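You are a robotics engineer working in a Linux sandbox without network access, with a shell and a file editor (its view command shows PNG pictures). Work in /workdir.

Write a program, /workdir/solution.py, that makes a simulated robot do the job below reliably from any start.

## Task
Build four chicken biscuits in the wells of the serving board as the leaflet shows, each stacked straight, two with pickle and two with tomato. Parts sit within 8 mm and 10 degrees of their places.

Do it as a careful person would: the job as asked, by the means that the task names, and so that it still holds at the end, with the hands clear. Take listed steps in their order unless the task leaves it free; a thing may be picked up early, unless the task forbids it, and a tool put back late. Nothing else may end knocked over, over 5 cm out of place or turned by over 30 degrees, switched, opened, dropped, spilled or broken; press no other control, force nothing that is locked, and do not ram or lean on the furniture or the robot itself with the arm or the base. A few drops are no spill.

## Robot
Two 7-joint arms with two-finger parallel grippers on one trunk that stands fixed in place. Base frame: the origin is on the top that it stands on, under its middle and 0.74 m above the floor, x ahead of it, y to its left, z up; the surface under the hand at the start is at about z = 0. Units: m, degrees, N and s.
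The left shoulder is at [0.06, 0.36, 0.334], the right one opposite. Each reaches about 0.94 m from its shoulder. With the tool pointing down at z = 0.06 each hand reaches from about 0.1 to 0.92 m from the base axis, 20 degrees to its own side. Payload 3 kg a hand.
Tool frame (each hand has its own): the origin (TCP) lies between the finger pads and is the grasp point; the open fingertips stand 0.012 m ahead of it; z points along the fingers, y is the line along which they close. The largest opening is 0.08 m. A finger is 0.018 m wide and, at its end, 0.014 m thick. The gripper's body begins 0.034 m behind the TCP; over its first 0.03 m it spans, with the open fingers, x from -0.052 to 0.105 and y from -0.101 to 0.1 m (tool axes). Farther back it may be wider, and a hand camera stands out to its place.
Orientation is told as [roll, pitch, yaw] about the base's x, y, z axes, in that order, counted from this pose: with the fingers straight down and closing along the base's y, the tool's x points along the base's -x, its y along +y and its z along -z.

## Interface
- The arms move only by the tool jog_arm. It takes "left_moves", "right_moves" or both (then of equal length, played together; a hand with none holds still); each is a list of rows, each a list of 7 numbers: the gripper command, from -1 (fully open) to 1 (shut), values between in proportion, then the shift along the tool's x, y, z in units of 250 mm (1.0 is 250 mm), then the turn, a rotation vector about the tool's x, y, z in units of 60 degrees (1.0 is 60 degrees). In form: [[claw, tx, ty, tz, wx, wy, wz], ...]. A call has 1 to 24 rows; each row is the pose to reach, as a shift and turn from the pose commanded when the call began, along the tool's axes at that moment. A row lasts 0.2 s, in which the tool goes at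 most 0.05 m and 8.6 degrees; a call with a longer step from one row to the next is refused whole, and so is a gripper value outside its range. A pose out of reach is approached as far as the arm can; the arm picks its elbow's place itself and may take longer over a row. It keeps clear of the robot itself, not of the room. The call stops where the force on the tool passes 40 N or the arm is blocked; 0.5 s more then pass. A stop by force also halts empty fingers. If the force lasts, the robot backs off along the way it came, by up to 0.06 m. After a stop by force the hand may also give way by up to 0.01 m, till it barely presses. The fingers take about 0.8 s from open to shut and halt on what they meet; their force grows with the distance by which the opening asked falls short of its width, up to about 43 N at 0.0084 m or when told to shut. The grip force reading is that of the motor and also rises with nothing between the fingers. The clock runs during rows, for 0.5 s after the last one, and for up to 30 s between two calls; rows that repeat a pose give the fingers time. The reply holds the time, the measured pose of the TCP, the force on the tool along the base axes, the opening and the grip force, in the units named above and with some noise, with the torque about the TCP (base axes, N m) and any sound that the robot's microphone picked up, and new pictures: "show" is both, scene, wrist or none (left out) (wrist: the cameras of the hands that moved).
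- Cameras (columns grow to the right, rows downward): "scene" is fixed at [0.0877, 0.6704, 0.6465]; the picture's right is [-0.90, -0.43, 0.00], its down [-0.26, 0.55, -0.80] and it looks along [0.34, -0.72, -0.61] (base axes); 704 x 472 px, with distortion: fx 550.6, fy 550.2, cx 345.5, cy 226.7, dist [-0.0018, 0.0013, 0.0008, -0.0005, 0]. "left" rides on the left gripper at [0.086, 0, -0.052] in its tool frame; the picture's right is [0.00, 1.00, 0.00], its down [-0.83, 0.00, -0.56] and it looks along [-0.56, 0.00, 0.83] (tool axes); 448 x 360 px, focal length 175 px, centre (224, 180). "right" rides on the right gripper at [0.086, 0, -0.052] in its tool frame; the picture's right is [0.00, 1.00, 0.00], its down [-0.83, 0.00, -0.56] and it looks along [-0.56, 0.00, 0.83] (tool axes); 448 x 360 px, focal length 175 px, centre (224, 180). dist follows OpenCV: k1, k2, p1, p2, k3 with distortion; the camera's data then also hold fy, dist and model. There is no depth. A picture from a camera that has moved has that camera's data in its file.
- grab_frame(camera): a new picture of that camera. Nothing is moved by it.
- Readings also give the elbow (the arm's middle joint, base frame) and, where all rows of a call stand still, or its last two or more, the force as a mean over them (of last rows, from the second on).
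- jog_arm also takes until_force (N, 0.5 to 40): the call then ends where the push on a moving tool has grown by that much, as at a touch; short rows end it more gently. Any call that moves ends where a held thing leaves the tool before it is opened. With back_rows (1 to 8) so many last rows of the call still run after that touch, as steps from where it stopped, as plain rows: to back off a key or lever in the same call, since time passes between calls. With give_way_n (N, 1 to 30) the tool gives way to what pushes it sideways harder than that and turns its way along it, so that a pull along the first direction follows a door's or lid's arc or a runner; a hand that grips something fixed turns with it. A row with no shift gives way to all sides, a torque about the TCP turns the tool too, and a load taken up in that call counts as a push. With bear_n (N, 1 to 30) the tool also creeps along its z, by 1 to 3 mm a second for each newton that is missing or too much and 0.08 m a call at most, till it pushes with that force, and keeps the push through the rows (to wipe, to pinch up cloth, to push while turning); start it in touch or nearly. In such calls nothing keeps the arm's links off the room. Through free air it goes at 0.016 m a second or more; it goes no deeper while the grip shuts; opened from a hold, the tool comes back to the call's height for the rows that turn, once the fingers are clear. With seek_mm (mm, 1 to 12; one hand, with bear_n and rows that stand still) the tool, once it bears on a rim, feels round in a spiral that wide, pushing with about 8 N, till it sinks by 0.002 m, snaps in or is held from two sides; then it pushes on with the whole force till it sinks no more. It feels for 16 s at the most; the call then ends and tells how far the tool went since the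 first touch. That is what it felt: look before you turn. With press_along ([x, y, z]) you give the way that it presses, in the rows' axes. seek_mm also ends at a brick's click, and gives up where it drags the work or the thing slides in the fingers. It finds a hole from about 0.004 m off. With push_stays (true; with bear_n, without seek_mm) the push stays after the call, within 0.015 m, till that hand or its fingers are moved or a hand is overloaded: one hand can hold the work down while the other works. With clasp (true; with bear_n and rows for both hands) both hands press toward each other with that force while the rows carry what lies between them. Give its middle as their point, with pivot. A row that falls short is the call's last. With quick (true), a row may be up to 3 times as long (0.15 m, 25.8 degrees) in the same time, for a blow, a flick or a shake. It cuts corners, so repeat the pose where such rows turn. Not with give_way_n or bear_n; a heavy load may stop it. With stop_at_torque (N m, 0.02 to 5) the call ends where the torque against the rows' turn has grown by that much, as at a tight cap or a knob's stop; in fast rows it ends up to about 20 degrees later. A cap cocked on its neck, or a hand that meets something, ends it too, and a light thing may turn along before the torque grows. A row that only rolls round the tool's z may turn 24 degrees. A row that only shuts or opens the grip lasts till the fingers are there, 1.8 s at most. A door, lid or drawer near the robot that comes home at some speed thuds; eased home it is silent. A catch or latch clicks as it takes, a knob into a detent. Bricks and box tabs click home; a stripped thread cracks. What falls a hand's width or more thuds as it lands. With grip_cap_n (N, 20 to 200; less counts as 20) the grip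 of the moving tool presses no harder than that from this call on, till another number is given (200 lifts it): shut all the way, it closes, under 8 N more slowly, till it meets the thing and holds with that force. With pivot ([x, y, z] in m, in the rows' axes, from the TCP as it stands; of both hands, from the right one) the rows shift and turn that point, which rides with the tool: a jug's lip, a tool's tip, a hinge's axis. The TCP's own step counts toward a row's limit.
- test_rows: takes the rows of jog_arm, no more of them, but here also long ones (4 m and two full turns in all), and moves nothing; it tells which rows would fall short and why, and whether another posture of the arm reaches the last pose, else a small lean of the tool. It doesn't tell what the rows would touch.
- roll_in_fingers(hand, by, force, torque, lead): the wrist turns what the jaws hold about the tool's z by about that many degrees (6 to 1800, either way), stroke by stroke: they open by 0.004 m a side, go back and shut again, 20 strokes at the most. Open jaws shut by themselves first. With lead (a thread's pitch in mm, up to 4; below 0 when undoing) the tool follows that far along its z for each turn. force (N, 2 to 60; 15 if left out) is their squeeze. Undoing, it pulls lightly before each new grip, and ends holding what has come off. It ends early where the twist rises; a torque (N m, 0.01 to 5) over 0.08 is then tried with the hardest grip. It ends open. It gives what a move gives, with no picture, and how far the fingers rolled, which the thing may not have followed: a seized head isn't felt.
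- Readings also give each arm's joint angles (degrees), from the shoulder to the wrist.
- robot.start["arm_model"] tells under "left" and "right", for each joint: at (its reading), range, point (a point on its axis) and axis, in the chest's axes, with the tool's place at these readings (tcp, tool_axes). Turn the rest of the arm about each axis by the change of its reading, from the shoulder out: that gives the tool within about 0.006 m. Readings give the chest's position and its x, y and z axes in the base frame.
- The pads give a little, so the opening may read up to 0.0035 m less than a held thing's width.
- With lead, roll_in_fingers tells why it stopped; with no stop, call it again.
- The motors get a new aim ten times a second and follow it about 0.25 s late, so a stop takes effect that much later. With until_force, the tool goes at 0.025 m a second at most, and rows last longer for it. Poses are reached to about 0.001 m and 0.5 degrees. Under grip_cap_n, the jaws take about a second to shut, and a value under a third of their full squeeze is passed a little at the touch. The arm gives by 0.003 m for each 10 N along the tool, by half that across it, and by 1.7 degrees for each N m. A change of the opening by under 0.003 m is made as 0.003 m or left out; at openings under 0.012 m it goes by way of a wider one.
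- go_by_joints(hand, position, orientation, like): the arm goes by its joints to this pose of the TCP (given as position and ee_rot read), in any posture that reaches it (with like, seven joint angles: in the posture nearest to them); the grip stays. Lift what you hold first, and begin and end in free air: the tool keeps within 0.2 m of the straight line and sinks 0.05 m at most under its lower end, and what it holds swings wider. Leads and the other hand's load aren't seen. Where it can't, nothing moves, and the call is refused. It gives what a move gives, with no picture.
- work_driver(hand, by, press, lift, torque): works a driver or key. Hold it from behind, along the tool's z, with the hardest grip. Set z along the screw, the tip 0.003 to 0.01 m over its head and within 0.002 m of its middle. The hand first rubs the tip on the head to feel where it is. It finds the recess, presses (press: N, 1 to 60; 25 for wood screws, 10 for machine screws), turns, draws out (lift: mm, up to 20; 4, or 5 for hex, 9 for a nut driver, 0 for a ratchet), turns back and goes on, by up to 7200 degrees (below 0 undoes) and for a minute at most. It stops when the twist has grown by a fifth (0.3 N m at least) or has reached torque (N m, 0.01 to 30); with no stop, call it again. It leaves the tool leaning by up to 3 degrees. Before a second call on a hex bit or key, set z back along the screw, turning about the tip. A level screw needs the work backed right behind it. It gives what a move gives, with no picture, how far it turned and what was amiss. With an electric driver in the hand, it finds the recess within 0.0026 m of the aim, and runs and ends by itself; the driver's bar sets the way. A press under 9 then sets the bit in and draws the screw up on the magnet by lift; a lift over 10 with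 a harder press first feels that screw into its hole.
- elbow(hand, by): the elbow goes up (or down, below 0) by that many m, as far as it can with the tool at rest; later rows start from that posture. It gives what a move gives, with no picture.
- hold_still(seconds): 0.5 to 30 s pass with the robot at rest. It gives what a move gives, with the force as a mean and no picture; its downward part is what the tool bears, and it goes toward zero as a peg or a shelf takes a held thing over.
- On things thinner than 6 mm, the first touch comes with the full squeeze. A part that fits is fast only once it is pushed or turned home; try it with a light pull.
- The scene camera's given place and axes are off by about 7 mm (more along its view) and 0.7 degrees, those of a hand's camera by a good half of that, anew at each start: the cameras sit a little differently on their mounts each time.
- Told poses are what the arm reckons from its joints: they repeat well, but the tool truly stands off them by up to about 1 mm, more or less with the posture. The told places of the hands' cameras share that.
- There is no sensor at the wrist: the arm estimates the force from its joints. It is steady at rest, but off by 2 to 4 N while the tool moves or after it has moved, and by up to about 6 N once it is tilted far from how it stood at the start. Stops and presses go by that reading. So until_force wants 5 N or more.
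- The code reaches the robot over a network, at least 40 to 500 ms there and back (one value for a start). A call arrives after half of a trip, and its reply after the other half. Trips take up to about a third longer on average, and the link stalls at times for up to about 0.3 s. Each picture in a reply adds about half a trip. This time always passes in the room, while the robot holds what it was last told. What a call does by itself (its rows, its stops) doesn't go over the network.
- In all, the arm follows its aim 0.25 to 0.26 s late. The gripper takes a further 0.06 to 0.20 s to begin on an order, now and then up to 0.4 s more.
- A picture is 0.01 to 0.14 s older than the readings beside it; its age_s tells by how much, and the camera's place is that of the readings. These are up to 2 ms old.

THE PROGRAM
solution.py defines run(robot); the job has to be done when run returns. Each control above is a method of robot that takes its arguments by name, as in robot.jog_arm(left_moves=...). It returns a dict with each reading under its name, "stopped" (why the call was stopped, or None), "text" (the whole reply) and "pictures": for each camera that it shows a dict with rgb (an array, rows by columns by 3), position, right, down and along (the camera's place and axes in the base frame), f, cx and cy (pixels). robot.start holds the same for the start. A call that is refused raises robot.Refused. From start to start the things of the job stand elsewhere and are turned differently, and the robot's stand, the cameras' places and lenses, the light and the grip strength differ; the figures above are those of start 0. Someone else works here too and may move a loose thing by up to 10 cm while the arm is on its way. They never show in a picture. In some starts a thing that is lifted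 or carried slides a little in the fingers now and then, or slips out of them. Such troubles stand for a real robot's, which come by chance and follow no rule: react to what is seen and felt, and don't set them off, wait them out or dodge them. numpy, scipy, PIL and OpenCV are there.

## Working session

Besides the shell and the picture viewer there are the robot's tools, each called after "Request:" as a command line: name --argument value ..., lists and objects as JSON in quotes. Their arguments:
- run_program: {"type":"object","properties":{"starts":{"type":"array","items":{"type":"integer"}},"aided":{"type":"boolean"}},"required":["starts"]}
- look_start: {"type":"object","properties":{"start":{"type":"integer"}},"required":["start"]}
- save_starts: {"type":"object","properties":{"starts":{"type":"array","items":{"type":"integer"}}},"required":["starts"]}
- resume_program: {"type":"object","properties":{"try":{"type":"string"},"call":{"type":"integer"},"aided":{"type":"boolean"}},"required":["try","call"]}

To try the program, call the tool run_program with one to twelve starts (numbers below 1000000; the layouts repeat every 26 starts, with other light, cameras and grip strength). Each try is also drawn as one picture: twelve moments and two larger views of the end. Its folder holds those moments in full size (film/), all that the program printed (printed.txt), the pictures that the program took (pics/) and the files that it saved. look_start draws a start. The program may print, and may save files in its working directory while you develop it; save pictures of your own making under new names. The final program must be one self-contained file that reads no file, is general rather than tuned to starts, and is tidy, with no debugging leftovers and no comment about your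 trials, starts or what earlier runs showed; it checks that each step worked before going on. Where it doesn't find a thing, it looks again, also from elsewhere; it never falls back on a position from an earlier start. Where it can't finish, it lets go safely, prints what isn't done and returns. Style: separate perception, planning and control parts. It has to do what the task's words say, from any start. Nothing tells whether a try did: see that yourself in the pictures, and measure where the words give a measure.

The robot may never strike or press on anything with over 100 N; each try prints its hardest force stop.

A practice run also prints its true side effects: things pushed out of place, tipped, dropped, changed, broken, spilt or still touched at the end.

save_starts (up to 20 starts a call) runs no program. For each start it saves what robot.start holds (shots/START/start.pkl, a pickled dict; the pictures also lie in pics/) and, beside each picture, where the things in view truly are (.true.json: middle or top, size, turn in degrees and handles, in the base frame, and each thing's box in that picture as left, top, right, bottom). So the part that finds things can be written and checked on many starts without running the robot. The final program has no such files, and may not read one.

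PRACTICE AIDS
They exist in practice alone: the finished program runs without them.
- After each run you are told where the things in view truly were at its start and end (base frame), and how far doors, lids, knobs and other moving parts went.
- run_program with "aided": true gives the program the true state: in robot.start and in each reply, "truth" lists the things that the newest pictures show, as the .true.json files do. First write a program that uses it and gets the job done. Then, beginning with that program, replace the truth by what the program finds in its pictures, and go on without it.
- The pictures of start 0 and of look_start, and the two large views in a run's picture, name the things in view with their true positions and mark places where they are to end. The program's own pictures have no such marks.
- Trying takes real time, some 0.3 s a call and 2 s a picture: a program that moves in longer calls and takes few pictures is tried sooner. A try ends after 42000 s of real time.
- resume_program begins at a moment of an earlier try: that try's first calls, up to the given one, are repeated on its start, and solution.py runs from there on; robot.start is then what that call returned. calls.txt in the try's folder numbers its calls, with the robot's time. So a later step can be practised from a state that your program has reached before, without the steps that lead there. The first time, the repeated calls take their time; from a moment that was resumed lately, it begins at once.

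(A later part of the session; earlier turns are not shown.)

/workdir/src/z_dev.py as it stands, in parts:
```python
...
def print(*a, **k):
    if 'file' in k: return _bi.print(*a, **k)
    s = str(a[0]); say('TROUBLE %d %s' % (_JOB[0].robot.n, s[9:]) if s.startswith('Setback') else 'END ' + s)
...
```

Request:
run_program --starts '[65,67,73,105]' --aided true

```text
start 65: the program ran to its end; ended at 768 s after 496 calls; force stops 0; side effects: none; picture: runs/038_start65/film.png
truly, at the start (base frame, m): serving board middle [0.352, 0.063, 0.009], turned -85.0 degrees; biscuit base middle [0.188, 0.254, 0.012], turned -92.0 degrees; fried chicken round middle [0.229, -0.134, 0.013], turned -63.0 degrees; pickle slice middle [0.223, -0.234, 0.008], turned -32.0 degrees; biscuit crown middle [0.191, 0.354, 0.015], turned 1.0 degrees; biscuit base middle [0.258, 0.252, 0.012], turned -25.0 degrees; fried chicken round middle [0.299, -0.139, 0.013], turned 4.0 degrees; tomato slice middle [0.293, -0.238, 0.008], turned 35.0 degrees; biscuit crown middle [0.261, 0.352, 0.015], turned 68.0 degrees; biscuit base middle [0.328, 0.25, 0.012], turned 42.0 degrees; fried chicken round middle [0.369, -0.143, 0.013], turned 71.0 degrees; tomato slice middle [0.363, -0.243, 0.008], turned 102.0 degrees; biscuit crown middle [0.331, 0.35, 0.015], turned 135.0 degrees; biscuit base middle [0.398, 0.248, 0.012], turned 109.0 degrees; fried chicken round middle [0.439, -0.148, 0.013], turned 138.0 degrees; pickle slice middle [0.433, -0.248, 0.008], turned 169.0 degrees
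truly, at the end (base frame, m): serving board middle [0.352, 0.063, 0.009], turned -85.0 degrees; biscuit base middle [0.262, 0.106, 0.022], turned 118.0 degrees; fried chicken round middle [0.272, 0.006, 0.038], turned 84.0 degrees; biscuit crown middle [0.263, 0.106, 0.066], turned -176.0 degrees; biscuit base middle [0.363, 0.113, 0.022], turned -170.0 degrees; fried chicken round middle [0.372, 0.014, 0.038], turned 57.0 degrees; tomato slice middle [0.272, 0.005, 0.051], turned 158.0 degrees; biscuit crown middle [0.361, 0.114, 0.066], turned -73.0 degrees; biscuit base middle [0.272, 0.005, 0.022], turned -95.0 degrees; fried chicken round middle [0.263, 0.106, 0.038], turned 31.0 degrees; biscuit crown middle [0.27, 0.005, 0.066], turned -3.0 degrees; biscuit base middle [0.37, 0.014, 0.022], turned 139.0 degrees; fried chicken round middle [0.362, 0.114, 0.038], turned 168.0 degrees; biscuit crown middle [0.369, 0.013, 0.066], turned 172.0 degrees; corn cob middle [0.417, -0.364, 0.038], turned 110.0 degrees; corn cob middle [0.417, -0.432, 0.038], turned 150.0 degrees

start 67: the program ran to its end; ended at 518 s after 408 calls; force stops 0; side effects: none; picture: runs/038_start67/film.png
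truly, at the start (base frame, m): serving board middle [0.299, 0.04, 0.009], turned -85.0 degrees; biscuit base middle [0.217, 0.23, 0.012], turned -83.0 degrees; fried chicken round middle [0.228, -0.149, 0.013], turned -58.0 degrees; pickle slice middle [0.229, -0.249, 0.008], turned -27.0 degrees; biscuit crown middle [0.206, 0.33, 0.015], turned 10.0 degrees; biscuit base middle [0.287, 0.238, 0.012], turned -16.0 degrees; fried chicken round middle [0.298, -0.149, 0.013], turned 9.0 degrees; tomato slice middle [0.299, -0.249, 0.008], turned 40.0 degrees; biscuit crown middle [0.275, 0.338, 0.015], turned 77.0 degrees; biscuit base middle [0.356, 0.247, 0.012], turned 51.0 degrees; fried chicken round middle [0.368, -0.148, 0.013], turned 76.0 degrees; tomato slice middle [0.369, -0.248, 0.008], turned 107.0 degrees; biscuit crown middle [0.345, 0.346, 0.015], turned 144.0 degrees; biscuit base middle [0.426, 0.255, 0.012], turned 118.0 degrees; fried chicken round middle [0.438, -0.147, 0.013], turned 143.0 degrees; pickle slice middle [0.439, -0.247, 0.008], turned 174.0 degrees
truly, at the end (base frame, m): serving board middle [0.299, 0.04, 0.009], turned -85.0 degrees; biscuit base middle [0.211, 0.083, 0.022], turned 126.0 degrees; fried chicken round middle [0.22, -0.016, 0.038], turned 90.0 degrees; pickle slice middle [0.317, -0.009, 0.051], turned -180.0 degrees; biscuit crown middle [0.211, 0.083, 0.066], turned -158.0 degrees; biscuit base middle [0.311, 0.091, 0.022], turned -168.0 degrees; fried chicken round middle [0.318, -0.009, 0.038], turned 48.0 degrees; tomato slice middle [0.218, -0.016, 0.051], turned 164.0 degrees; biscuit crown middle [0.308, 0.091, 0.066], turned -68.0 degrees; biscuit base middle [0.22, -0.017, 0.022], turned 81.0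 degrees; fried chicken round middle [0.211, 0.084, 0.038], turned 116.0 degrees; tomato slice middle [0.311, 0.091, 0.051], turned 167.0 degrees; biscuit crown middle [0.219, -0.017, 0.066], turned -4.0 degrees; biscuit base middle [0.318, -0.009, 0.022], turned 138.0 degrees; fried chicken round middle [0.309, 0.091, 0.038], turned 173.0 degrees; pickle slice middle [0.209, 0.083, 0.051], turned 144.0 degrees

start 73: the program ran to its end; ended at 562 s after 431 calls; force stops 0; side effects: none; picture: runs/038_start73/film.png
truly, at the start (base frame, m): serving board middle [0.307, 0.056, 0.009], turned -91.0 degrees; biscuit base middle [0.196, 0.288, 0.012], turned -102.0 degrees; fried chicken round middle [0.226, -0.141, 0.013], turned -60.0 degrees; pickle slice middle [0.224, -0.241, 0.008], turned -29.0 degrees; biscuit crown middle [0.216, 0.386, 0.015], turned -9.0 degrees; biscuit base middle [0.264, 0.274, 0.012], turned -35.0 degrees; fried chicken round middle [0.296, -0.142, 0.013], turned 7.0 degrees; tomato slice middle [0.294, -0.242, 0.008], turned 38.0 degrees; biscuit crown middle [0.285, 0.372, 0.015], turned 58.0 degrees; biscuit base middle [0.333, 0.259, 0.012], turned 32.0 degrees; fried chicken round middle [0.366, -0.144, 0.013], turned 74.0 degrees; tomato slice middle [0.364, -0.244, 0.008], turned 105.0 degrees; biscuit crown middle [0.353, 0.357, 0.015], turned 125.0 degrees; biscuit base middle [0.401, 0.245, 0.012], turned 99.0 degrees; fried chicken round middle [0.436, -0.145, 0.013], turned 141.0 degrees; pickle slice middle [0.434, -0.245, 0.008], turned 172.0 degrees
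truly, at the end (base frame, m): serving board middle [0.307, 0.056, 0.009], turned -91.0 degrees; biscuit base middle [0.225, 0.108, 0.022], turned 125.0 degrees; fried chicken round middle [0.22, 0.008, 0.038], turned 87.0 degrees; biscuit crown middle [0.221, 0.107, 0.066], turned 152.0 degrees; biscuit base middle [0.324, 0.105, 0.022], turned -162.0 degrees; fried chicken round middle [0.322, 0.006, 0.038], turned -33.0 degrees; biscuit crown middle [0.323, 0.104, 0.066], turned -154.0 degrees; biscuit base middle [0.221, 0.007, 0.022], turned -97.0 degrees; fried chicken round middle [0.224, 0.108, 0.038], turned 34.0 degrees; biscuit crown middle [0.22, 0.007, 0.066], turned -84.0 degrees; biscuit base middle [0.321, 0.005, 0.022], turned 79.0 degrees; fried chicken round middle [0.323, 0.105, 0.038], turned 171.0 degrees; biscuit crown middle [0.32, 0.005, 0.066], turned 172.0 degrees; corn cob middle [0.417, -0.364, 0.038], turned 110.0 degrees; corn cob middle [0.417, -0.432, 0.038], turned 150.0 degrees; corn cob middle [0.335, -0.364, 0.038], turned 30.0 degrees

start 105: the program ran to its end; ended at 532 s after 414 calls; force stops 0; side effects: none; picture: runs/038_start105/film.png
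truly, at the start (base frame, m): serving board middle [0.325, 0.038, 0.009], turned -87.0 degrees; biscuit base middle [0.233, 0.246, 0.012], turned -88.0 degrees; fried chicken round middle [0.206, -0.148, 0.013], turned -59.0 degrees; pickle slice middle [0.207, -0.248, 0.008], turned -28.0 degrees; biscuit crown middle [0.229, 0.346, 0.015], turned 5.0 degrees; biscuit base middle [0.303, 0.249, 0.012], turned -21.0 degrees; fried chicken round middle [0.276, -0.148, 0.013], turned 8.0 degrees; tomato slice middle [0.277, -0.248, 0.008], turned 39.0 degrees; biscuit crown middle [0.299, 0.349, 0.015], turned 72.0 degrees; biscuit base middle [0.373, 0.252, 0.012], turned 46.0 degrees; fried chicken round middle [0.346, -0.148, 0.013], turned 75.0 degrees; tomato slice middle [0.347, -0.248, 0.008], turned 106.0 degrees; biscuit crown middle [0.369, 0.352, 0.015], turned 139.0 degrees; biscuit base middle [0.443, 0.255, 0.012], turned 113.0 degrees; fried chicken round middle [0.416, -0.147, 0.013], turned 142.0 degrees; pickle slice middle [0.417, -0.247, 0.008], turned 173.0 degrees
truly, at the end (base frame, m): serving board middle [0.325, 0.038, 0.009], turned -87.0 degrees; biscuit base middle [0.237, 0.084, 0.022], turned 116.0 degrees; fried chicken round middle [0.243, -0.017, 0.038], turned 86.0 degrees; pickle slice middle [0.342, -0.012, 0.051], turned 166.0 degrees; biscuit crown middle [0.237, 0.083, 0.066], turned -149.0 degrees; biscuit base middle [0.338, 0.089, 0.022], turned -166.0 degrees; fried chicken round middle [0.342, -0.011, 0.038], turned 144.0 degrees; tomato slice middle [0.242, -0.017, 0.051], turned 152.0 degrees; biscuit crown middle [0.337, 0.088, 0.066], turned -65.0 degrees; biscuit base middle [0.243, -0.017, 0.022], turned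 86.0 degrees; fried chicken round middle [0.236, 0.083, 0.038], turned 97.0 degrees; tomato slice middle [0.335, 0.088, 0.051], turned 156.0 degrees; biscuit crown middle [0.242, -0.017, 0.066], turned 179.0 degrees; biscuit base middle [0.341, -0.011, 0.022], turned 113.0 degrees; fried chicken round middle [0.337, 0.089, 0.038], turned 112.0 degrees; pickle slice middle [0.237, 0.083, 0.051], turned -147.0 degrees
```

```bash
cd /workdir && python tmp/res.py 038; grep -h "grasp pickle" runs/038_start*/out.txt; grep -c . runs/038_start65/calls.txt; grep -n "REFUSED\|unwound\|reach" runs/038_start65/out.txt | head -40
```

```text
038_start105 t 528 placed 15 max 2.5 tilt 0 placings 16 board err 1.1 slid []
      TROUBLE 142 a chicken round is not where it should be.
038_start65 t 764 placed 15 max 1.9 tilt 0 placings 16 board err 1.0 slid []
      TROUBLE 177 a chicken round slipped out of the fingers.
      !! call 416  _jog<move<pick<bring<build t 659.2 None [('left hand ', "row 1 (row 1: the arm would meet the robot's body; short by 0.005 m and 0.0 degrees)")] [0.1978, 0.3
      !! call 417  _jog<move<pick<bring<build t 660.2 None [('left hand ', "row 1 (row 1: the arm would meet the robot's body; short by 0.005 m and 0.0 degrees)")] [0.1976, 0.3
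      !! call 418  _jog<move<pick<bring<build t 661.2 None [('left hand ', "row 1 (row 1: the arm would meet the robot's body; short by 0.005 m and 0.0 degrees)")] [0.1976, 0.3
      TROUBLE 418 the left hand did not reach its goal.
038_start67 t 514 placed 15 max 1.9 tilt 0 placings 16 board err 0.9 slid []
038_start73 t 560 placed 15 max 2.2 tilt 0 placings 16 board err 1.0 slid []
  grasp pickle slice [0.4165, -0.2481, 0.004]  r 0.374 off 0 yaw -40 lean 0/0 fold 0 cost 1.85
  grasp pickle slice [0.2067, -0.2489, 0.004]  r 0.184 off 0 yaw 167 lean 0/-8 fold 1 cost 2.47
  grasp pickle slice [0.4327, -0.2476, 0.004]  r 0.389 off 0 yaw 30 lean 0/0 fold 0 cost 1.21
  grasp pickle slice [0.2234, -0.2341, 0.004]  r 0.206 off 0 yaw 158 lean 0/-2 fold 1 cost 1.67
  grasp pickle slice [0.4384, -0.2473, 0.004]  r 0.395 off 0 yaw 30 lean 0/0 fold 0 cost 0.44
  grasp pickle slice [0.2283, -0.2498, 0.004]  r 0.201 off 0 yaw 153 lean 0/-4 fold 1 cost 1.71
  grasp pickle slice [0.4339, -0.2457, 0.004]  r 0.391 off 0 yaw 30 lean 0/0 fold 0 cost 0.49
  grasp pickle slice [0.2238, -0.2416, 0.004]  r 0.202 off 0 yaw 156 lean 0/-4 fold 1 cost 1.68
488
23:    unwound left 46 [26.0, -10.0, -1.0, 165.0, 0.0, 25.0, -0.0] ['set_folded', 'choose_grasp', '~choose_grasp', 'pick']
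28:    unwound left 58 [60.0, 13.0, -48.0, 147.0, -155.0, -25.0, -29.0] ['set_folded', 'place', '~place', 'bring']
29:  !! call 58 go_by_joints REFUSED it found no way there; nothing moved
30:  !! call 58 go_by_joints REFUSED it found no way there; nothing moved
35:    unwound left 72 [25.0, -10.0, -0.0, 165.0, -0.0, 25.0, -0.0] ['set_folded', 'choose_grasp', '~choose_grasp', 'pick']
40:    unwound left 87 [60.0, 13.0, -47.0, 147.0, -156.0, -25.0, -28.0] ['set_folded', 'place', '~place', 'bring']
41:  !! call 87 go_by_joints REFUSED it found no way there; nothing moved
42:  !! call 87 go_by_joints REFUSED it found no way there; nothing moved
47:    unwound left 101 [26.0, -10.0, -1.0, 165.0, -0.0, 25.0, -0.0] ['set_folded', 'choose_grasp', '~choose_grasp', 'pick']
52:    unwound left 113 [57.0, 13.0, -44.0, 147.0, -157.0, -25.0, -27.0] ['set_folded', 'place', '~place', 'bring']
81:    unwound right 181 [24.0, -10.0, 1.0, 165.0, 0.0, 25.0, -0.0] ['withdraw', 'attempt', 'do', 'run']
103:    unwound right 223 [24.0, -10.0, 2.0, 165.0, 0.0, 25.0, -0.0] ['set_folded', 'choose_grasp', '~choose_grasp', 'pick']
109:    unwound right 235 [60.0, 13.0, -47.0, 147.0, -156.0, -25.0, -27.0] ['set_folded', 'place', '~place', 'bring']
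133:    unwound right 285 [25.0, -10.0, 0.0, 165.0, -0.0, 25.0, 0.0] ['set_folded', 'choose_grasp', '~choose_grasp', 'pick']
138:    unwound right 297 [60.0, 14.0, -48.0, 147.0, -155.0, -25.0, -29.0] ['set_folded', 'place', '~place', 'bring']
143:    unwound right 309 [24.0, -10.0, 1.0, 165.0, 0.0, 25.0, -0.0] ['set_folded', 'choose_grasp', '~choose_grasp', 'pick']
148:    unwound right 321 [60.0, 13.0, -47.0, 147.0, -156.0, -25.0, -28.0] ['set_folded', 'place', '~place', 'bring']
164:    unwound left 355 [23.0, -10.0, 2.0, 165.0, 0.0, 25.0, -0.0] ['set_folded', 'choose_grasp', '~choose_grasp', 'pick']
169:    unwound left 370 [58.0, 13.0, -46.0, 147.0, -157.0, -25.0, -28.0] ['set_folded', 'place', '~place', 'bring']
170:  !! call 370 go_by_joints REFUSED it found no way there; nothing moved
171:  !! call 370 go_by_joints REFUSED it found no way there; nothing moved
176:    unwound left 384 [23.0, -10.0, 3.0, 165.0, 1.0, 25.0, -1.0] ['set_folded', 'choose_grasp', '~choose_grasp', 'pick']
181:    unwound left 396 [58.0, 13.0, -45.0, 147.0, -157.0, -25.0, -26.0] ['set_folded', 'place', '~place', 'bring']
182:  !! call 396 go_by_joints REFUSED it found no way there; nothing moved
183:  !! call 396 go_by_joints REFUSED it found no way there; nothing moved
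189:    unwound left 411 [23.0, -10.0, 2.0, 165.0, 1.0, 25.0, -1.0] ['set_folded', 'choose_grasp', '~choose_grasp', 'pick']
192:  !! call 416 jog_arm _jog<move<pick<bring<build t 659.2 None [('left hand out of reach, approached as far as the arm can', "row 1 (row 1: the arm would meet the robot's body; short by 0.005 m and 0.0 degrees)")] [0.1978, 0.3528, 0.0505] [-1.2, 0.0, 0.4] 0.1
193:  !! call 417 jog_arm _jog<move<pick<bring<build t 660.2 None [('left hand out of reach, approached as far as the arm can', "row 1 (row 1: the arm would meet the robot's body; short by 0.005 m and 0.0 degrees)")] [0.1976, 0.3528, 0.0507] [-0.9, 0.0, 0.4] 0.0
194:  !! call 418 jog_arm _jog<move<pick<bring<build t 661.2 None [('left hand out of reach, approached as far as the arm can', "row 1 (row 1: the arm would meet the robot's body; short by 0.005 m and 0.0 degrees)")] [0.1976, 0.3528, 0.0506] [-1.0, 0.0, 0.3] 0.0
195:TROUBLE 418 the left hand did not reach its goal.
196:    unwound left 422 [60.0, 13.0, -47.0, 147.0, -156.0, -25.0, -27.0] ['withdraw', 'attempt', 'do', 'run']
197:    unwound left 425 [60.0, 13.0, -47.0, 147.0, -157.0, -25.0, -27.0] ['set_folded', 'look_from', 'survey', '~survey']
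211:    unwound left 444 [22.0, -10.0, 3.0, 165.0, 2.0, 25.0, -1.0] ['set_folded', 'choose_grasp', '~choose_grasp', 'pick']
216:    reach 458 bring left hand would fall short: row 2 (row 2: joint 5, 6 at its end (1 is at the shoulder); short by 0.011 m and 5.0 degrees; another posture of the arm reaches the last pose)
221:    unwound left 475 [58.0, 13.0, -45.0, 147.0, -157.0, -25.0, -27.0] ['set_folded', 'place', '~place', 'bring']
```

```bash
cd /workdir && sed -n 186,232p runs/038_start65/out.txt | cut -c1-260; sed -n 408,420p runs/038_start65/calls.txt | cut -c1-260; sed -n 74,100p runs/038_start65/out.txt | cut -c1-240; grep -h "grasp biscuit crown \[0.19" runs/037_start39/out.txt
```

```text
      held ([0.5, 0.0, 18.0], 'q 0.92 face 0.82')
    409 look_for<place t 647 l [0.3879, 0.1129, 0.1182] w 0.062 F 0.1 it crown [0.361, 0.114, 0.066] rel [27.3, 0.7, 63.0] tilt 0 
      placed 0 [0.3627, 0.1143, 0.055] off 0.6
    unwound left 411 [23.0, -10.0, 2.0, 165.0, 1.0, 25.0, -1.0] ['set_folded', 'choose_grasp', '~choose_grasp', 'pick']
  grasp biscuit crown [0.192, 0.3534, 0.004]  r 0.132 off 8 yaw 167 lean -19/-20 fold 1 cost 6.42
    415 look_for<pick t 658 l [0.2001, 0.3513, 0.0615] w 0.062 F 0.1 it crown [0.191, 0.354, 0.015] rel [11.2, -0.3, 57.2] tilt 0 
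  !! call 416 jog_arm _jog<move<pick<bring<build t 659.2 None [('left hand out of reach, approached as far as the arm can', "row 1 (row 1: the arm would meet the robot's body; short by 0.005 m and 0.0 degrees)")] [0.1978, 0.3528, 0.0505] [-1.2, 0.0, 0.4] 0.1
  !! call 417 jog_arm _jog<move<pick<bring<build t 660.2 None [('left hand out of reach, approached as far as the arm can', "row 1 (row 1: the arm would meet the robot's body; short by 0.005 m and 0.0 degrees)")] [0.1976, 0.3528, 0.0507] [-0.9, 0.0, 0.4] 0.0
  !! call 418 jog_arm _jog<move<pick<bring<build t 661.2 None [('left hand out of reach, approached as far as the arm can', "row 1 (row 1: the arm would meet the robot's body; short by 0.005 m and 0.0 degrees)")] [0.1976, 0.3528, 0.0506] [-1.0, 0.0, 0.3] 0.0
TROUBLE 418 the left hand did not reach its goal.
    unwound left 422 [60.0, 13.0, -47.0, 147.0, -156.0, -25.0, -27.0] ['withdraw', 'attempt', 'do', 'run']
    unwound left 425 [60.0, 13.0, -47.0, 147.0, -157.0, -25.0, -27.0] ['set_folded', 'look_from', 'survey', '~survey']
    428 look_from<survey t 678 l [0.3495, 0.1499, 0.1799] w 0.08 F 0.0  
    430 look_from<survey t 681 l [0.3594, 0.3409, 0.1797] w 0.08 F 0.0  
    432 look_from<survey t 683 l [0.4303, 0.3197, 0.1701] w 0.08 F 0.1  
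    434 look_from<survey t 686 l [0.4296, 0.1501, 0.1703] w 0.08 F 0.1  
    436 look_from<survey t 688 l [0.429, -0.0303, 0.1697] w 0.08 F 0.1  
    438 look_from<survey t 690 l [0.3297, -0.0297, 0.17] w 0.08 F 0.1  
    440 look_from<find_board t 692 l [0.4078, 0.0605, 0.1904] w 0.08 F 0.0  
  board 0.3180 0.0600 5.1
  loose [('it crown', [0.192, 0.354, 0.004])]
  stacks [(4, 1.0), (4, 2.1), (3, 0.8), (4, 1.9)] 
    442 look_from<find_board t 699 l [0.4078, 0.0595, 0.1895] w 0.08 F 0.0  
  board 0.3180 0.0601 5.1
  stacks [(4, 1.2), (4, 2.2), (3, 1.5), (4, 2.1)] 
    unwound left 444 [22.0, -10.0, 3.0, 165.0, 2.0, 25.0, -1.0] ['set_folded', 'choose_grasp', '~choose_grasp', 'pick']
  grasp biscuit crown [0.1918, 0.3538, 0.004]  r 0.132 off 10 yaw 147 lean -23/-23 fold 1 cost 7.78
    448 look_for<pick t 710 l [0.2012, 0.3484, 0.061] w 0.062 F 0.1 it crown [0.191, 0.354, 0.015] rel [11.4, 1.3, 57.0] tilt 0 
    457 check_hold<pick t 723 l [0.2091, 0.3498, 0.0618] w 0.0524 F 2.4 it crown [0.203, 0.354, 0.052] rel [1.3, -0.2, 22.0] tilt 0 55.0/0.1 52.4/0.9 62.4/0.1 54.4/0.0 52.4/2.4
      held ([-1.6, 0.0, 24.0], 'q 0.83 face 0.64')
    reach 458 bring left hand would fall short: row 2 (row 2: joint 5, 6 at its end (1 is at the shoulder); short by 0.011 m and 5.0 degrees; another posture of the arm reaches the last pose)
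  grasp biscuit crown [0.2491, 0.3398, 0.004]  r 0.190 off 0 yaw 174 lean 0/-7 fold 1 cost 0.00
    467 look_for<pick t 734 l [0.2494, 0.3397, 0.0582] w 0.0624 F 0.0 it crown [0.252, 0.339, 0.015] rel [9.2, 0.4, 53.5] tilt 0 
    473 check_hold<pick t 743 l [0.2623, 0.3365, 0.0577] w 0.0532 F 2.3 it crown [0.262, 0.336, 0.051] rel [1.8, 0.4, 17.6] tilt 7 55.4/0.1 53.2/2.1
      held ([-0.7, 0.0, 18.0], 'q 0.98 face 0.66')
    unwound left 475 [58.0, 13.0, -45.0, 147.0, -157.0, -25.0, -27.0] ['set_folded', 'place', '~place', 'bring']
    479 check_hold<place t 754 l [0.2883, 0.1055, 0.1183] w 0.0532 F 2.2 it crown [0.287, 0.105, 0.111] rel [1.3, -0.6, 18.3] tilt 0 
      held ([-1.7, 0.0, 18.0], 'q 0.91 face 0.78')
    485 look_for<place t 762 l [0.2895, 0.1054, 0.1184] w 0.0622 F 0.1 it crown [0.263, 0.106, 0.066] rel [26.5, 0.4, 63.4] tilt 0 
      placed 2 [0.2647, 0.1065, 0.055] off 1.3
    487 look_from<find_board t 764 l [0.4082, 0.0613, 0.1896] w 0.08 F 0.1  
  board 0.3181 0.0601 5.0
  stacks [(4, 1.1), (4, 2.2), (4, 0.6), (4, 2.2)] 
END All four chicken biscuits are built.
408 646.7 s jog_arm
409 647.0 s grab_frame
410 649.3 s jog_arm
411 650.3 s go_by_joints
412 655.0 s go_by_joints
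413 655.4 s test_rows
414 657.7 s jog_arm
415 658.0 s grab_frame
416 659.2 s jog_arm
417 660.2 s jog_arm
418 661.2 s jog_arm
419 662.8 s jog_arm
420 664.2 s jog_arm
    165 look_for<place t 267 r [0.2888, 0.106, 0.0922] w 0.0628 F 0.0 en round [0.263, 0.106, 0.039] rel [26.0, -0.4, 61.6] tilt 0 
      placed 2 [0.2631, 0.1061, 0.03] off 0.9
  grasp chicken round [0.2995, -0.1386, 0.004]  r 0.326 off 0 yaw 40 lean 0/0 fold 0 cost 0.44
    168 look_for<pick t 271 r [0.2993, -0.1388, 0.0559] w 0.0628 F 0.1 en round [0.299, -0.139, 0.013] rel [0.4, 0.1, 51.4] tilt 0 
    177 check_hold<pick t 284 r [0.2986, -0.1374, 0.0561] w 0.0536 F 0.5 en round [0.299, -0.138, 0.049] rel [0.1, -0.7, 15.6] tilt 0 56.8/0.0 54.0/1.0 63.2/0.0 56.0/0.1 53.6/1.9
      held ([-1.4, -0.0, 16.0], 'q 0.79 face 0.92')
TROUBLE 177 a chicken round slipped out of the fingers.
    unwound right 181 [24.0, -10.0, 1.0, 165.0, 0.0, 25.0, -0.0] ['withdraw', 'attempt', 'do', 'run']
    183 look_from<survey t 294 r [0.3501, -0.1506, 0.1793] w 0.0796 F 0.1  
    185 look_from<survey t 296 r [0.359, -0.3401, 0.18] w 0.0796 F 0.1  
    187 look_from<survey t 298 r [0.4308, -0.3198, 0.1695] w 0.0796 F 0.0  
    189 look_from<survey t 301 r [0.429, -0.1499, 0.17] w 0.0796 F 0.1  
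    191 look_from<survey t 303 r [0.4296, 0.03, 0.1702] w 0.0796 F 0.1  
    193 look_from<survey t 306 r [0.3305, 0.0299, 0.1706] w 0.0796 F 0.0  
    195 look_from<find_board t 308 r [0.4083, 0.06, 0.1895] w 0.0796 F 0.0  
  board 0.3173 0.0596 5.0
  loose [('en round', [0.299, -0.137, 0.004]), ('to slice', [0.363, -0.243, 0.004]), ('le slice', [0.223, -0.234, 0.004]), ('en round', [0.23, -0.134, 0.004]), ('to slice', [0.293, -0.238, 0.004]), ('le slice', [0.433, -0.248, 0.004])]
  stacks [(2, 0.9), (1, 1.3), (2, 0.8), (1, 1.1)] 
    197 look_from<find_board t 316 r [0.4068, 0.0596, 0.1905] w 0.0796 F 0.1  
  board 0.3174 0.0594 5.0
  stacks [(2, 0.9), (1, 1.6), (2, 1.4), (1, 0.9)] 
  grasp chicken round [0.2991, -0.1374, 0.004]  r 0.327 off 0 yaw -50 lean 0/0 fold 0 cost 0.56
    200 look_for<pick t 320 r [0.2981, -0.1372, 0.056] w 0.0628 F 0.1 en round [0.299, -0.138, 0.013] rel [-1.2, 0.5, 51.5] tilt 0 
    212 check_hold<pick t 336 r [0.2996, -0.138, 0.0566] w 0.053 F 3.5 en round [0.3, -0.138, 0.049] rel [-0.3, 0.3, 16.1] tilt 0 56.8/0.0 54.0/0.6 63.2/0.1 56.0/0.1 53.6/1.5 62.6/0.0 54.6/0.0 53.0/3.0
      held ([-2.2, 0.0, 16.0], 'q 0.84 face 0.98')
    215 check_hold<place t 340 r [0.3973, 0.0138, 0.0903] w 0.053 F 3.3 en round [0.397, 0.014, 0.083] rel [0.2, 0.3, 15.8] tilt 0 
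      held ([-1.7, 0.0, 16.0], 'q 0.84 face 0.85')
  grasp biscuit crown [0.1916, 0.3538, 0.004]  r 0.132 off 10 yaw 157 lean -23/-23 fold 1 cost 7.67
```

```bash
cd /workdir && cat > tmp/hf.py <<'E'
import re,glob,numpy as np,collections
rows=[]
for f in sorted(glob.glob('/workdir/runs/0[23]*/out.txt')):
    if int(f.split('/')[3][:3])<25: continue
    L=open(f).read().splitlines()
    for i,l in enumerate(L):
        m=re.match(r'\s+(\d+) check_hold<(\w+) .* w ([\d.]+) F ([\d.-]+) (.{8}) \[.*?\] rel \[(.*?)\] tilt (\d+)(.*)',l)
        if not m: continue
        h=re.search(r"'q ([\d.]+) face ([\d.]+)",L[i+1]); rel=eval(m[6])
        sq=m[8].split(); Fs=float(sq[-1].split('/')[1]) if sq and '/' in sq[-1] else None
        rows.append(dict(run=f.split('/')[3],n=m[1],tag=m[2],F=float(m[4]),kind=m[5],rel=rel,held=abs(rel[2]-17)<12 and abs(rel[0])<15 and abs(rel[1])<6,q=h and float(h[1]),face=h and float(h[2]),Fs=Fs,tilt=m[7]))
for k in ('uit base','it crown','en round'):
    R=[r for r in rows if r['kind']==k]
    F=np.array([r['F'] for r in R if r['held']]); print(k,len(F),'F pct',np.percentile(F,[0,1,2,5,25,50,95,100]))
    for r in R:
        if r['held'] and r['F']<1.3: print('   weak',r)
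    g=[r for r in R if not r['held']]
    print('  gone',len(g),'with fit',[(r['F'],r['q'],r['face'],r['rel']) for r in g if r['q']])
E
python tmp/hf.py | cut -c1-400
```

```text
uit base 624 F pct [1.    1.3   1.446 1.7   2.2   2.9   4.9   7.   ]
   weak {'run': '028_start12', 'n': '74', 'tag': 'pick', 'F': 1.2, 'kind': 'uit base', 'rel': (-1.1, -0.2, 16.6), 'held': True, 'q': 0.92, 'face': 0.07, 'Fs': 2.0, 'tilt': '5'}
   weak {'run': '030_start18', 'n': '84', 'tag': 'place', 'F': 1.0, 'kind': 'uit base', 'rel': (-0.5, -0.5, 17.2), 'held': True, 'q': 0.95, 'face': 0.44, 'Fs': None, 'tilt': '1'}
   weak {'run': '031_start24', 'n': '83', 'tag': 'pick', 'F': 1.2, 'kind': 'uit base', 'rel': (-0.0, -0.1, 17.5), 'held': True, 'q': 0.91, 'face': 0.85, 'Fs': 1.9, 'tilt': '0'}
   weak {'run': '038_start73', 'n': '39', 'tag': 'place', 'F': 1.2, 'kind': 'uit base', 'rel': (0.5, 0.2, 16.8), 'held': True, 'q': 0.88, 'face': 0.52, 'Fs': None, 'tilt': '1'}
  gone 16 with fit []
it crown 552 F pct [0.6   1.351 1.402 1.6   2.2   2.7   4.6   6.4  ]
   weak {'run': '032_start33', 'n': '628', 'tag': 'pick', 'F': 1.0, 'kind': 'it crown', 'rel': (1.4, 0.2, 17.8), 'held': True, 'q': 0.92, 'face': 0.81, 'Fs': 2.0, 'tilt': '6'}
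   weak {'run': '032_start33', 'n': '633', 'tag': 'place', 'F': 0.6, 'kind': 'it crown', 'rel': (-0.3, -0.9, 17.7), 'held': True, 'q': 0.85, 'face': 0.95, 'Fs': None, 'tilt': '1'}
   weak {'run': '037_start44', 'n': '331', 'tag': 'pick', 'F': 1.0, 'kind': 'it crown', 'rel': (-0.3, 0.1, 18.2), 'held': True, 'q': 0.95, 'face': 0.79, 'Fs': 1.8, 'tilt': '0'}
   weak {'run': '037_start47', 'n': '344', 'tag': 'pick', 'F': 1.1, 'kind': 'it crown', 'rel': (0.3, -0.3, 17.9), 'held': True, 'q': 0.95, 'face': 0.82, 'Fs': 1.8, 'tilt': '1'}
  gone 187 with fit [(4.8, 0.89, 0.88, (62.3, 31.2, 54.5)), (5.0, 0.89, 0.78, (16.7, 345.6, 113.6)), (1.8, 0.75, 0.88, (56.3, -38.1, 53.3)), (2.4, 0.8, 0.84, (49.9, 368.7, 112.8)), (5.1, 0.72, 0.88, (57.0, -37.4, 53.1)), (5.4, 0.76, 0.87, (135.8, 377.3, 113.2)), (3.5, 0.98, 0.92, (49.5, 58.0, 54.4)), (3.8, 0.97, 0.84, (0.4, 363.3, 115.1)), (1.9, 0.98, 0.83, (62.6, 30.7, 54.2)), (2.0, 0.84, 0.84, (
en round 629 F pct [ 0.5  1.2  1.3  1.5  1.9  2.3  3.6 17.1]
   weak {'run': '029_start8', 'n': '130', 'tag': 'place', 'F': 1.2, 'kind': 'en round', 'rel': (-0.2, -0.3, 15.3), 'held': True, 'q': 0.87, 'face': 0.91, 'Fs': None, 'tilt': '0'}
   weak {'run': '030_start19', 'n': '176', 'tag': 'place', 'F': 1.0, 'kind': 'en round', 'rel': (-0.1, 0.1, 16.5), 'held': True, 'q': 0.7, 'face': 0.84, 'Fs': None, 'tilt': '1'}
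   weak {'run': '030_start22', 'n': '128', 'tag': 'place', 'F': 1.1, 'kind': 'en round', 'rel': (0.6, 0.0, 16.4), 'held': True, 'q': 0.79, 'face': 0.93, 'Fs': None, 'tilt': '0'}
   weak {'run': '031_start28', 'n': '230', 'tag': 'pick', 'F': 1.2, 'kind': 'en round', 'rel': (-0.6, -0.3, 16.5), 'held': True, 'q': 0.86, 'face': 0.93, 'Fs': 1.8, 'tilt': '1'}
   weak {'run': '032_start32', 'n': '121', 'tag': 'pick', 'F': 1.2, 'kind': 'en round', 'rel': (0.1, 0.4, 16.8), 'held': True, 'q': 0.89, 'face': 0.84, 'Fs': 2.3, 'tilt': '0'}
   weak {'run': '032_start32', 'n': '267', 'tag': 'pick', 'F': 1.2, 'kind': 'en round', 'rel': (0.5, 0.4, 16.1), 'held': True, 'q': 0.87, 'face': 0.82, 'Fs': 1.8, 'tilt': '1'}
   weak {'run': '032_start33', 'n': '210', 'tag': 'pick', 'F': 1.2, 'kind': 'en round', 'rel': (-0.1, 0.8, 15.7), 'held': True, 'q': 0.83, 'face': 0.85, 'Fs': 1.9, 'tilt': '1'}
   weak {'run': '033_start43', 'n': '203', 'tag': 'pick', 'F': 1.2, 'kind': 'en round', 'rel': (-0.4, -0.4, 16.2), 'held': True, 'q': 0.95, 'face': 0.85, 'Fs': 2.1, 'tilt': '0'}
   weak {'run': '035_start43', 'n': '135', 'tag': 'place', 'F': 0.9, 'kind': 'en round', 'rel': (1.0, -0.5, 15.4), 'held': True, 'q': 0.85, 'face': 0.94, 'Fs': None, 'tilt': '1'}
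   weak {'run': '035_start79', 'n': '145', 'tag': 'pick', 'F': 1.2, 'kind': 'en round', 'rel': (-0.1, 0.1, 16.3), 'held': True, 'q': 0.91, 'face': 0.89, 'Fs': 1.8, 'tilt': '1'}
   weak {'run': '036_start69', 'n': '199', 'tag': 'place', 'F': 1.2, 'kind': 'en round', 'rel': (-0.2, 0.4, 16.2), 'held': True, 'q': 0.84, 'face': 0.91, 'Fs': None, 'tilt': '0'}
   weak {'run': '038_start65', 'n': '177', 'tag': 'pick', 'F': 0.5, 'kind': 'en round', 'rel': (0.1, -0.7, 15.6), 'held': True, 'q': 0.79, 'face': 0.92, 'Fs': 1.9, 'tilt': '0'}
  gone 44 with fit []
```

```bash
cd /workdir && cat >> tmp/hf.py <<'E'
print('----')
for r in rows:
    if r['F']>5.2 and r['tag']=='pick' or r['F']>6: print('strong',r['run'],r['n'],r['tag'],r['kind'],r['F'],r['Fs'],r['rel'],r['tilt'])
g=[r for r in rows if r['F']<0.6 and 'slice' not in r['kind']]
print(len(g),[(r['kind'],r['F'],r['q'],r['face'],r['held']) for r in g if r['q']])
print(collections.Counter(r['F'] for r in g))
E
python tmp/hf.py | sed -n '/^----/,$p' | cut -c1-400
```

```text
----
strong 029_start5 404 pick it crown 5.6 5.5 (1.7, 0.3, 18.2) 2
strong 029_start5 411 place it crown 6.1 None (0.2, -0.3, 17.5) 0
strong 030_start11 77 pick uit base 5.7 5.4 (-1.9, -0.1, 16.6) 4
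strong 030_start20 95 pick uit base 5.7 5.3 (0.3, -0.5, 15.7) 6
strong 030_start20 296 pick it crown 5.4 5.3 (63.8, 31.3, 54.0) 0
strong 030_start23 358 pick it crown 5.4 4.4 (0.9, 0.2, 17.1) 0
strong 031_start26 110 pick uit base 5.8 5.5 (1.2, 0.0, 19.3) 2
strong 031_start26 627 pick it crown 6.1 5.8 (65.8, -45.3, 53.6) 0
strong 031_start27 373 pick it crown 5.3 4.3 (69.8, -2.9, 54.3) 0
strong 031_start28 59 pick uit base 5.5 4.8 (-0.9, -0.4, 16.8) 21
strong 032_start27 55 pick uit base 5.6 5.2 (-0.5, -0.1, 17.0) 0
strong 032_start30 170 pick uit base 5.5 6.0 (-0.8, -0.2, 15.7) 20
strong 032_start30 887 pick it crown 6.2 6.0 (-2.2, 0.3, 19.6) 7
strong 032_start30 940 pick it crown 6.2 6.4 (-0.8, 0.2, 18.5) 0
strong 032_start30 947 place it crown 6.4 None (0.5, 0.3, 17.5) 0
strong 032_start31 601 pick it crown 6.0 6.0 (-0.7, -0.2, 18.1) 0
strong 032_start31 784 pick it crown 6.0 6.1 (-0.3, -0.1, 18.7) 1
strong 033_start35 31 pick uit base 5.9 5.8 (0.4, -0.1, 15.9) 0
strong 033_start50 389 pick it crown 5.7 6.1 (-0.3, 0.5, 17.2) 2
strong 033_start54 31 pick uit base 5.3 5.2 (1.1, -0.2, 17.4) 0
strong 033_start56 291 pick it crown 5.3 5.2 (70.4, 4.4, 54.7) 0
strong 035_start42 406 pick it crown 5.3 4.6 (0.7, 0.1, 17.9) 1
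strong 037_start37 117 pick uit base 6.8 7.3 (-0.3, -0.2, 17.2) 4
strong 037_start37 125 place uit base 7.0 None (-0.7, 0.1, 16.6) 0
strong 037_start37 146 pick uit base 6.1 6.4 (-2.0, 0.3, 23.4) 0
strong 037_start41 164 pick en round 17.1 17.1 (0.0, -0.1, 15.2) 1
strong 037_start41 167 place en round 16.4 None (-0.2, 0.4, 15.9) 0
98 [('it crown', 0.1, 0.56, 0.36, False), ('en round', 0.5, 0.79, 0.92, True)]
Counter({0.0: 49, 0.1: 38, 0.2: 9, 0.3: 1, 0.5: 1})
```

```bash
cd /workdir && grep -B3 -A5 "^    164 check_hold" runs/037_start41/out.txt | cut -c1-250; grep -B3 -A5 "^    117 check_hold" runs/037_start37/out.txt | cut -c1-250; grep -B3 -A2 "^    146 check_hold" runs/037_start37/out.txt | cut -c1-250;  sed -n 155,165p runs/037_start41/calls.txt; grep -h "check_hold<pick" runs/037_start41/out.txt runs/037_start37/out.txt | sed 's/.*\] w/w/' | cut -c1-200
```

```text
  grasp chicken round [0.3671, -0.1482, 0.004]  r 0.373 off 0 yaw -40 lean 0/0 fold 0 cost 0.46
    155 look_for<pick t 222 r [0.3673, -0.1485, 0.0567] w 0.0627 F 0.1 en round [0.368, -0.148, 0.013] rel [0.1, 0.7, 52.2] tilt 0 
  !! call 162 jog_arm _jog<grip<squeeze<pick<bring t 231.4 stopped in row 1 (right hand): the held thing left the tool [] [0.3666, -0.1487, 0.0198] [1.1, -1.0, -0.3] 17.1
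    164 check_hold<pick t 233 r [0.3671, -0.1489, 0.0557] w 0.0509 F 17.1 en round [0.367, -0.149, 0.049] rel [0.0, -0.1, 15.2] tilt 1 56.6/0.1 54.3/1.2 63.5/0.1 55.5/0.0 51.3/17.1
      held ([-2.3, -0.0, 16.0], 'q 0.95 face 0.86')
    167 check_hold<place t 237 r [0.2338, 0.0835, 0.0924] w 0.0509 F 16.4 en round [0.234, 0.084, 0.085] rel [-0.2, 0.4, 15.9] tilt 0 
      held ([-1.8, -0.0, 16.0], 'q 0.81 face 0.86')
    173 look_for<place t 244 r [0.2354, 0.0841, 0.0915] w 0.0631 F 0.1 en round [0.21, 0.085, 0.039] rel [25.6, 0.8, 60.9] tilt 0 
      placed 2 [0.2104, 0.0838, 0.03] off 0.6
    unwound left 104 [26.0, -10.0, -1.0, 165.0, -1.0, 25.0, 1.0] ['set_folded', 'choose_grasp', '~choose_grasp', 'pick']
  grasp biscuit base [0.2504, 0.3021, 0.004]  r 0.199 off 0 yaw 133 lean 0/-4 fold 1 cost 0.33
    108 look_for<pick t 164 l [0.2504, 0.3017, 0.0571] w 0.0618 F 0.0 uit base [0.251, 0.302, 0.012] rel [4.2, -0.8, 52.9] tilt 0 
    117 check_hold<pick t 174 l [0.2629, 0.2978, 0.0571] w 0.0528 F 6.8 uit base [0.262, 0.299, 0.048] rel [-0.3, -0.2, 17.2] tilt 4 56.0/0.0 53.1/1.0 62.1/0.1 54.2/0.0 52.8/7.3
      held ([-1.7, -0.0, 17.0], 'q 0.86 face 0.54')
    unwound left 119 [57.0, 13.0, -44.0, 147.0, -158.0, -25.0, -26.0] ['set_folded', 'place', '~place', 'bring']
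  !! call 119 go_by_joints REFUSED it found no way there; nothing moved
  !! call 119 go_by_joints REFUSED it found no way there; nothing moved
    125 check_hold<place t 187 l [0.3704, 0.107, 0.0766] w 0.0528 F 7.0 uit base [0.371, 0.107, 0.068] rel [-0.7, 0.1, 16.6] tilt 0 
    unwound left 133 [25.0, -10.0, -0.0, 165.0, -0.0, 25.0, 1.0] ['set_folded', 'choose_grasp', '~choose_grasp', 'pick']
  grasp biscuit base [0.1809, 0.3102, 0.004]  r 0.131 off 10 yaw 128 lean -23/-23 fold 1 cost 7.78
    137 look_for<pick t 205 l [0.1873, 0.303, 0.0602] w 0.0618 F 0.1 uit base [0.181, 0.31, 0.012] rel [13.2, 1.0, 55.4] tilt 0 
    146 check_hold<pick t 216 l [0.1989, 0.2965, 0.0608] w 0.0528 F 6.1 uit base [0.192, 0.305, 0.048] rel [-2.0, 0.3, 23.4] tilt 0 56.0/0.1 53.4/1.4 62.3/0.2 54.2/0.1 52.8/6.4
      held ([-0.4, -0.0, 22.5], 'q 0.88 face 0.87')
  grasp biscuit base [0.2489, 0.2965, 0.004]  r 0.199 off 0 yaw 121 lean 0/-4 fold 1 cost 0.44
155 222.1 s grab_frame
156 223.4 s jog_arm
157 225.3 s jog_arm
158 226.4 s jog_arm
159 227.9 s jog_arm
160 229.0 s jog_arm
161 230.1 s jog_arm
162 231.4 s jog_arm
163 233.1 s jog_arm
164 233.3 s grab_frame
165 233.6 s test_rows
w 0.0532 F 2.0 uit base [0.426, 0.255, 0.048] rel [-0.4, -0.3, 16.7] tilt 0 55.1/0.1 53.2/3.0
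w 0.0528 F 1.8 uit base [0.356, 0.246, 0.049] rel [-1.8, -0.5, 16.0] tilt 1 55.5/0.1 52.8/0.8 61.9/0.1 54.7/0.0 52.8/2.1
w 0.0524 F 4.3 uit base [0.286, 0.239, 0.048] rel [-0.3, -0.2, 16.8] tilt 0 55.9/0.2 52.8/0.1 61.6/0.1 54.7/0.1 52.4/1.7 61.6/0.1 53.6/0.1 52.4/3.7
w 0.0528 F 2.0 uit base [0.226, 0.223, 0.05] rel [1.3, 0.0, 15.4] tilt 4 55.5/0.0 52.8/1.5 61.9/0.1 54.7/0.1 52.8/2.0
w 0.0536 F 1.9 en round [0.438, -0.148, 0.05] rel [0.2, 0.4, 15.4] tilt 0 55.9/0.0 54.0/1.5 62.7/0.1 55.9/0.0 53.6/2.1
w 0.0509 F 17.1 en round [0.367, -0.149, 0.049] rel [0.0, -0.1, 15.2] tilt 1 56.6/0.1 54.3/1.2 63.5/0.1 55.5/0.0 51.3/17.1
w 0.054 F 2.2 en round [0.298, -0.148, 0.048] rel [0.6, 1.2, 16.5] tilt 0 55.9/0.0 54.0/2.0
w 0.054 F 2.3 en round [0.323, -0.069, 0.059] rel [-1.2, 0.3, 18.4] tilt 16 55.9/0.1 54.0/2.4
w 0.0536 F 2.0 en round [0.322, -0.15, 0.048] rel [1.0, 0.6, 16.5] tilt 0 55.9/0.1 53.6/0.8 62.7/0.1 55.9/0.2 53.6/2.1
w 0.0528 F 2.9 en round [0.228, -0.149, 0.049] rel [-0.5, -0.8, 15.9] tilt 0 56.6/0.1 54.0/1.0 63.1/0.0 56.2/0.0 53.6/1.2 62.7/0.1 54.7/0.1 52.8/2.7
w 0.0403 F 0.6 le slice [0.439, -0.247, 0.044] rel [-0.9, 0.8, 14.3] tilt 0 42.9/0.1 40.3/0.0
w 0.0464 F 1.0 to slice [0.368, -0.248, 0.043] rel [1.2, 0.2, 14.6] tilt 0 49.0/0.1 46.4/0.8
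w 0.0467 F 0.9 to slice [0.299, -0.249, 0.044] rel [-0.4, -0.2, 14.6] tilt 0 49.4/0.0 46.7/1.0
w 0.0399 F 0.7 le slice [0.238, -0.243, 0.045] rel [-0.4, -0.8, 13.9] tilt 4 42.9/0.0 39.9/0.1
w 0.0528 F 3.6 it crown [0.345, 0.346, 0.015] rel [61.1, -31.4, 53.7] tilt 0 55.9/0.1 53.2/0.7 62.3/0.1 54.3/0.0 52.8/3.9
w 0.0532 F 2.5 it crown [0.345, 0.346, 0.052] rel [0.4, -0.7, 17.5] tilt 1 55.1/0.1 53.2/2.5
w 0.0536 F 2.4 it crown [0.275, 0.338, 0.052] rel [0.8, -0.6, 17.3] tilt 0 55.5/0.0 53.6/2.3
w 0.0536 F 2.4 it crown [0.216, 0.327, 0.052] rel [-0.5, -0.0, 18.9] tilt 8 55.5/0.0 53.6/2.3
w 0.0536 F 2.2 it crown [0.265, 0.324, 0.05] rel [2.4, -0.2, 18.6] tilt 6 55.5/0.0 53.6/2.8
w 0.0531 F 4.3 uit base [0.389, 0.286, 0.048] rel [-0.5, 0.8, 16.8] tilt 0 55.1/0.0 53.1/4.4
w 0.0528 F 4.4 uit base [0.376, 0.294, 0.048] rel [-1.1, 0.3, 17.3] tilt 1 55.1/0.0 52.8/3.7
w 0.0528 F 6.8 uit base [0.262, 0.299, 0.048] rel [-0.3, -0.2, 17.2] tilt 4 56.0/0.0 53.1/1.0 62.1/0.1 54.2/0.0 52.8/7.3
w 0.0528 F 6.1 uit base [0.192, 0.305, 0.048] rel [-2.0, 0.3, 23.4] tilt 0 56.0/0.1 53.4/1.4 62.3/0.2 54.2/0.1 52.8/6.4
w 0.0534 F 1.5 uit base [0.261, 0.295, 0.048] rel [-0.9, -0.1, 17.0] tilt 5 55.7/0.0 53.4/2.1
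w 0.0539 F 3.5 en round [0.421, -0.142, 0.049] rel [0.3, 0.3, 15.4] tilt 0 56.0/0.1 53.6/2.2
w 0.0534 F 2.1 en round [0.352, -0.14, 0.048] rel [0.5, -0.3, 16.3] tilt 1 56.8/0.1 53.9/1.3 62.9/0.1 56.0/0.1 53.4/1.9
w 0.0531 F 1.8 en round [0.282, -0.137, 0.049] rel [0.6, -0.2, 15.6] tilt 0 56.3/0.0 53.6/0.3 62.6/0.0 55.7/0.0 53.1/2.1
w 0.0539 F 3.2 en round [0.212, -0.134, 0.048] rel [-0.8, 0.2, 16.2] tilt 1 56.3/0.0 53.9/2.9
w 0.04 F 0.7 le slice [0.418, -0.241, 0.044] rel [0.6, 0.2, 14.0] tilt 0 42.9/0.1 40.0/0.8
w 0.0461 F 0.8 to slice [0.349, -0.238, 0.044] rel [-0.4, 0.7, 14.4] tilt 1 49.0/0.1 46.1/1.6
w 0.0464 F 0.9 to slice [0.279, -0.237, 0.043] rel [0.2, 0.4, 15.4] tilt 0 49.3/0.1 46.4/1.0
w 0.0397 F 0.7 le slice [0.217, -0.225, 0.044] rel [0.6, -0.5, 14.5] tilt 5 42.3/0.1 39.7/0.6
w 0.0531 F 4.8 it crown [0.332, 0.393, 0.015] rel [61.6, 30.8, 53.5] tilt 0 55.1/0.1 53.1/4.4
w 0.0531 F 4.7 it crown [0.331, 0.393, 0.05] rel [-1.1, -0.1, 18.9] tilt 0 55.1/0.0 53.1/3.6
w 0.0525 F 2.2 it crown [0.273, 0.403, 0.052] rel [-0.5, 0.1, 17.6] tilt 2 55.1/0.1 52.5/1.9
w 0.0534 F 3.1 it crown [0.203, 0.413, 0.052] rel [-0.3, 0.0, 20.6] tilt 3 55.7/0.1 53.4/3.2
w 0.0534 F 3.9 it crown [0.259, 0.4, 0.051] rel [1.6, -0.1, 17.8] tilt 6 55.4/0.1 53.4/3.4
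```

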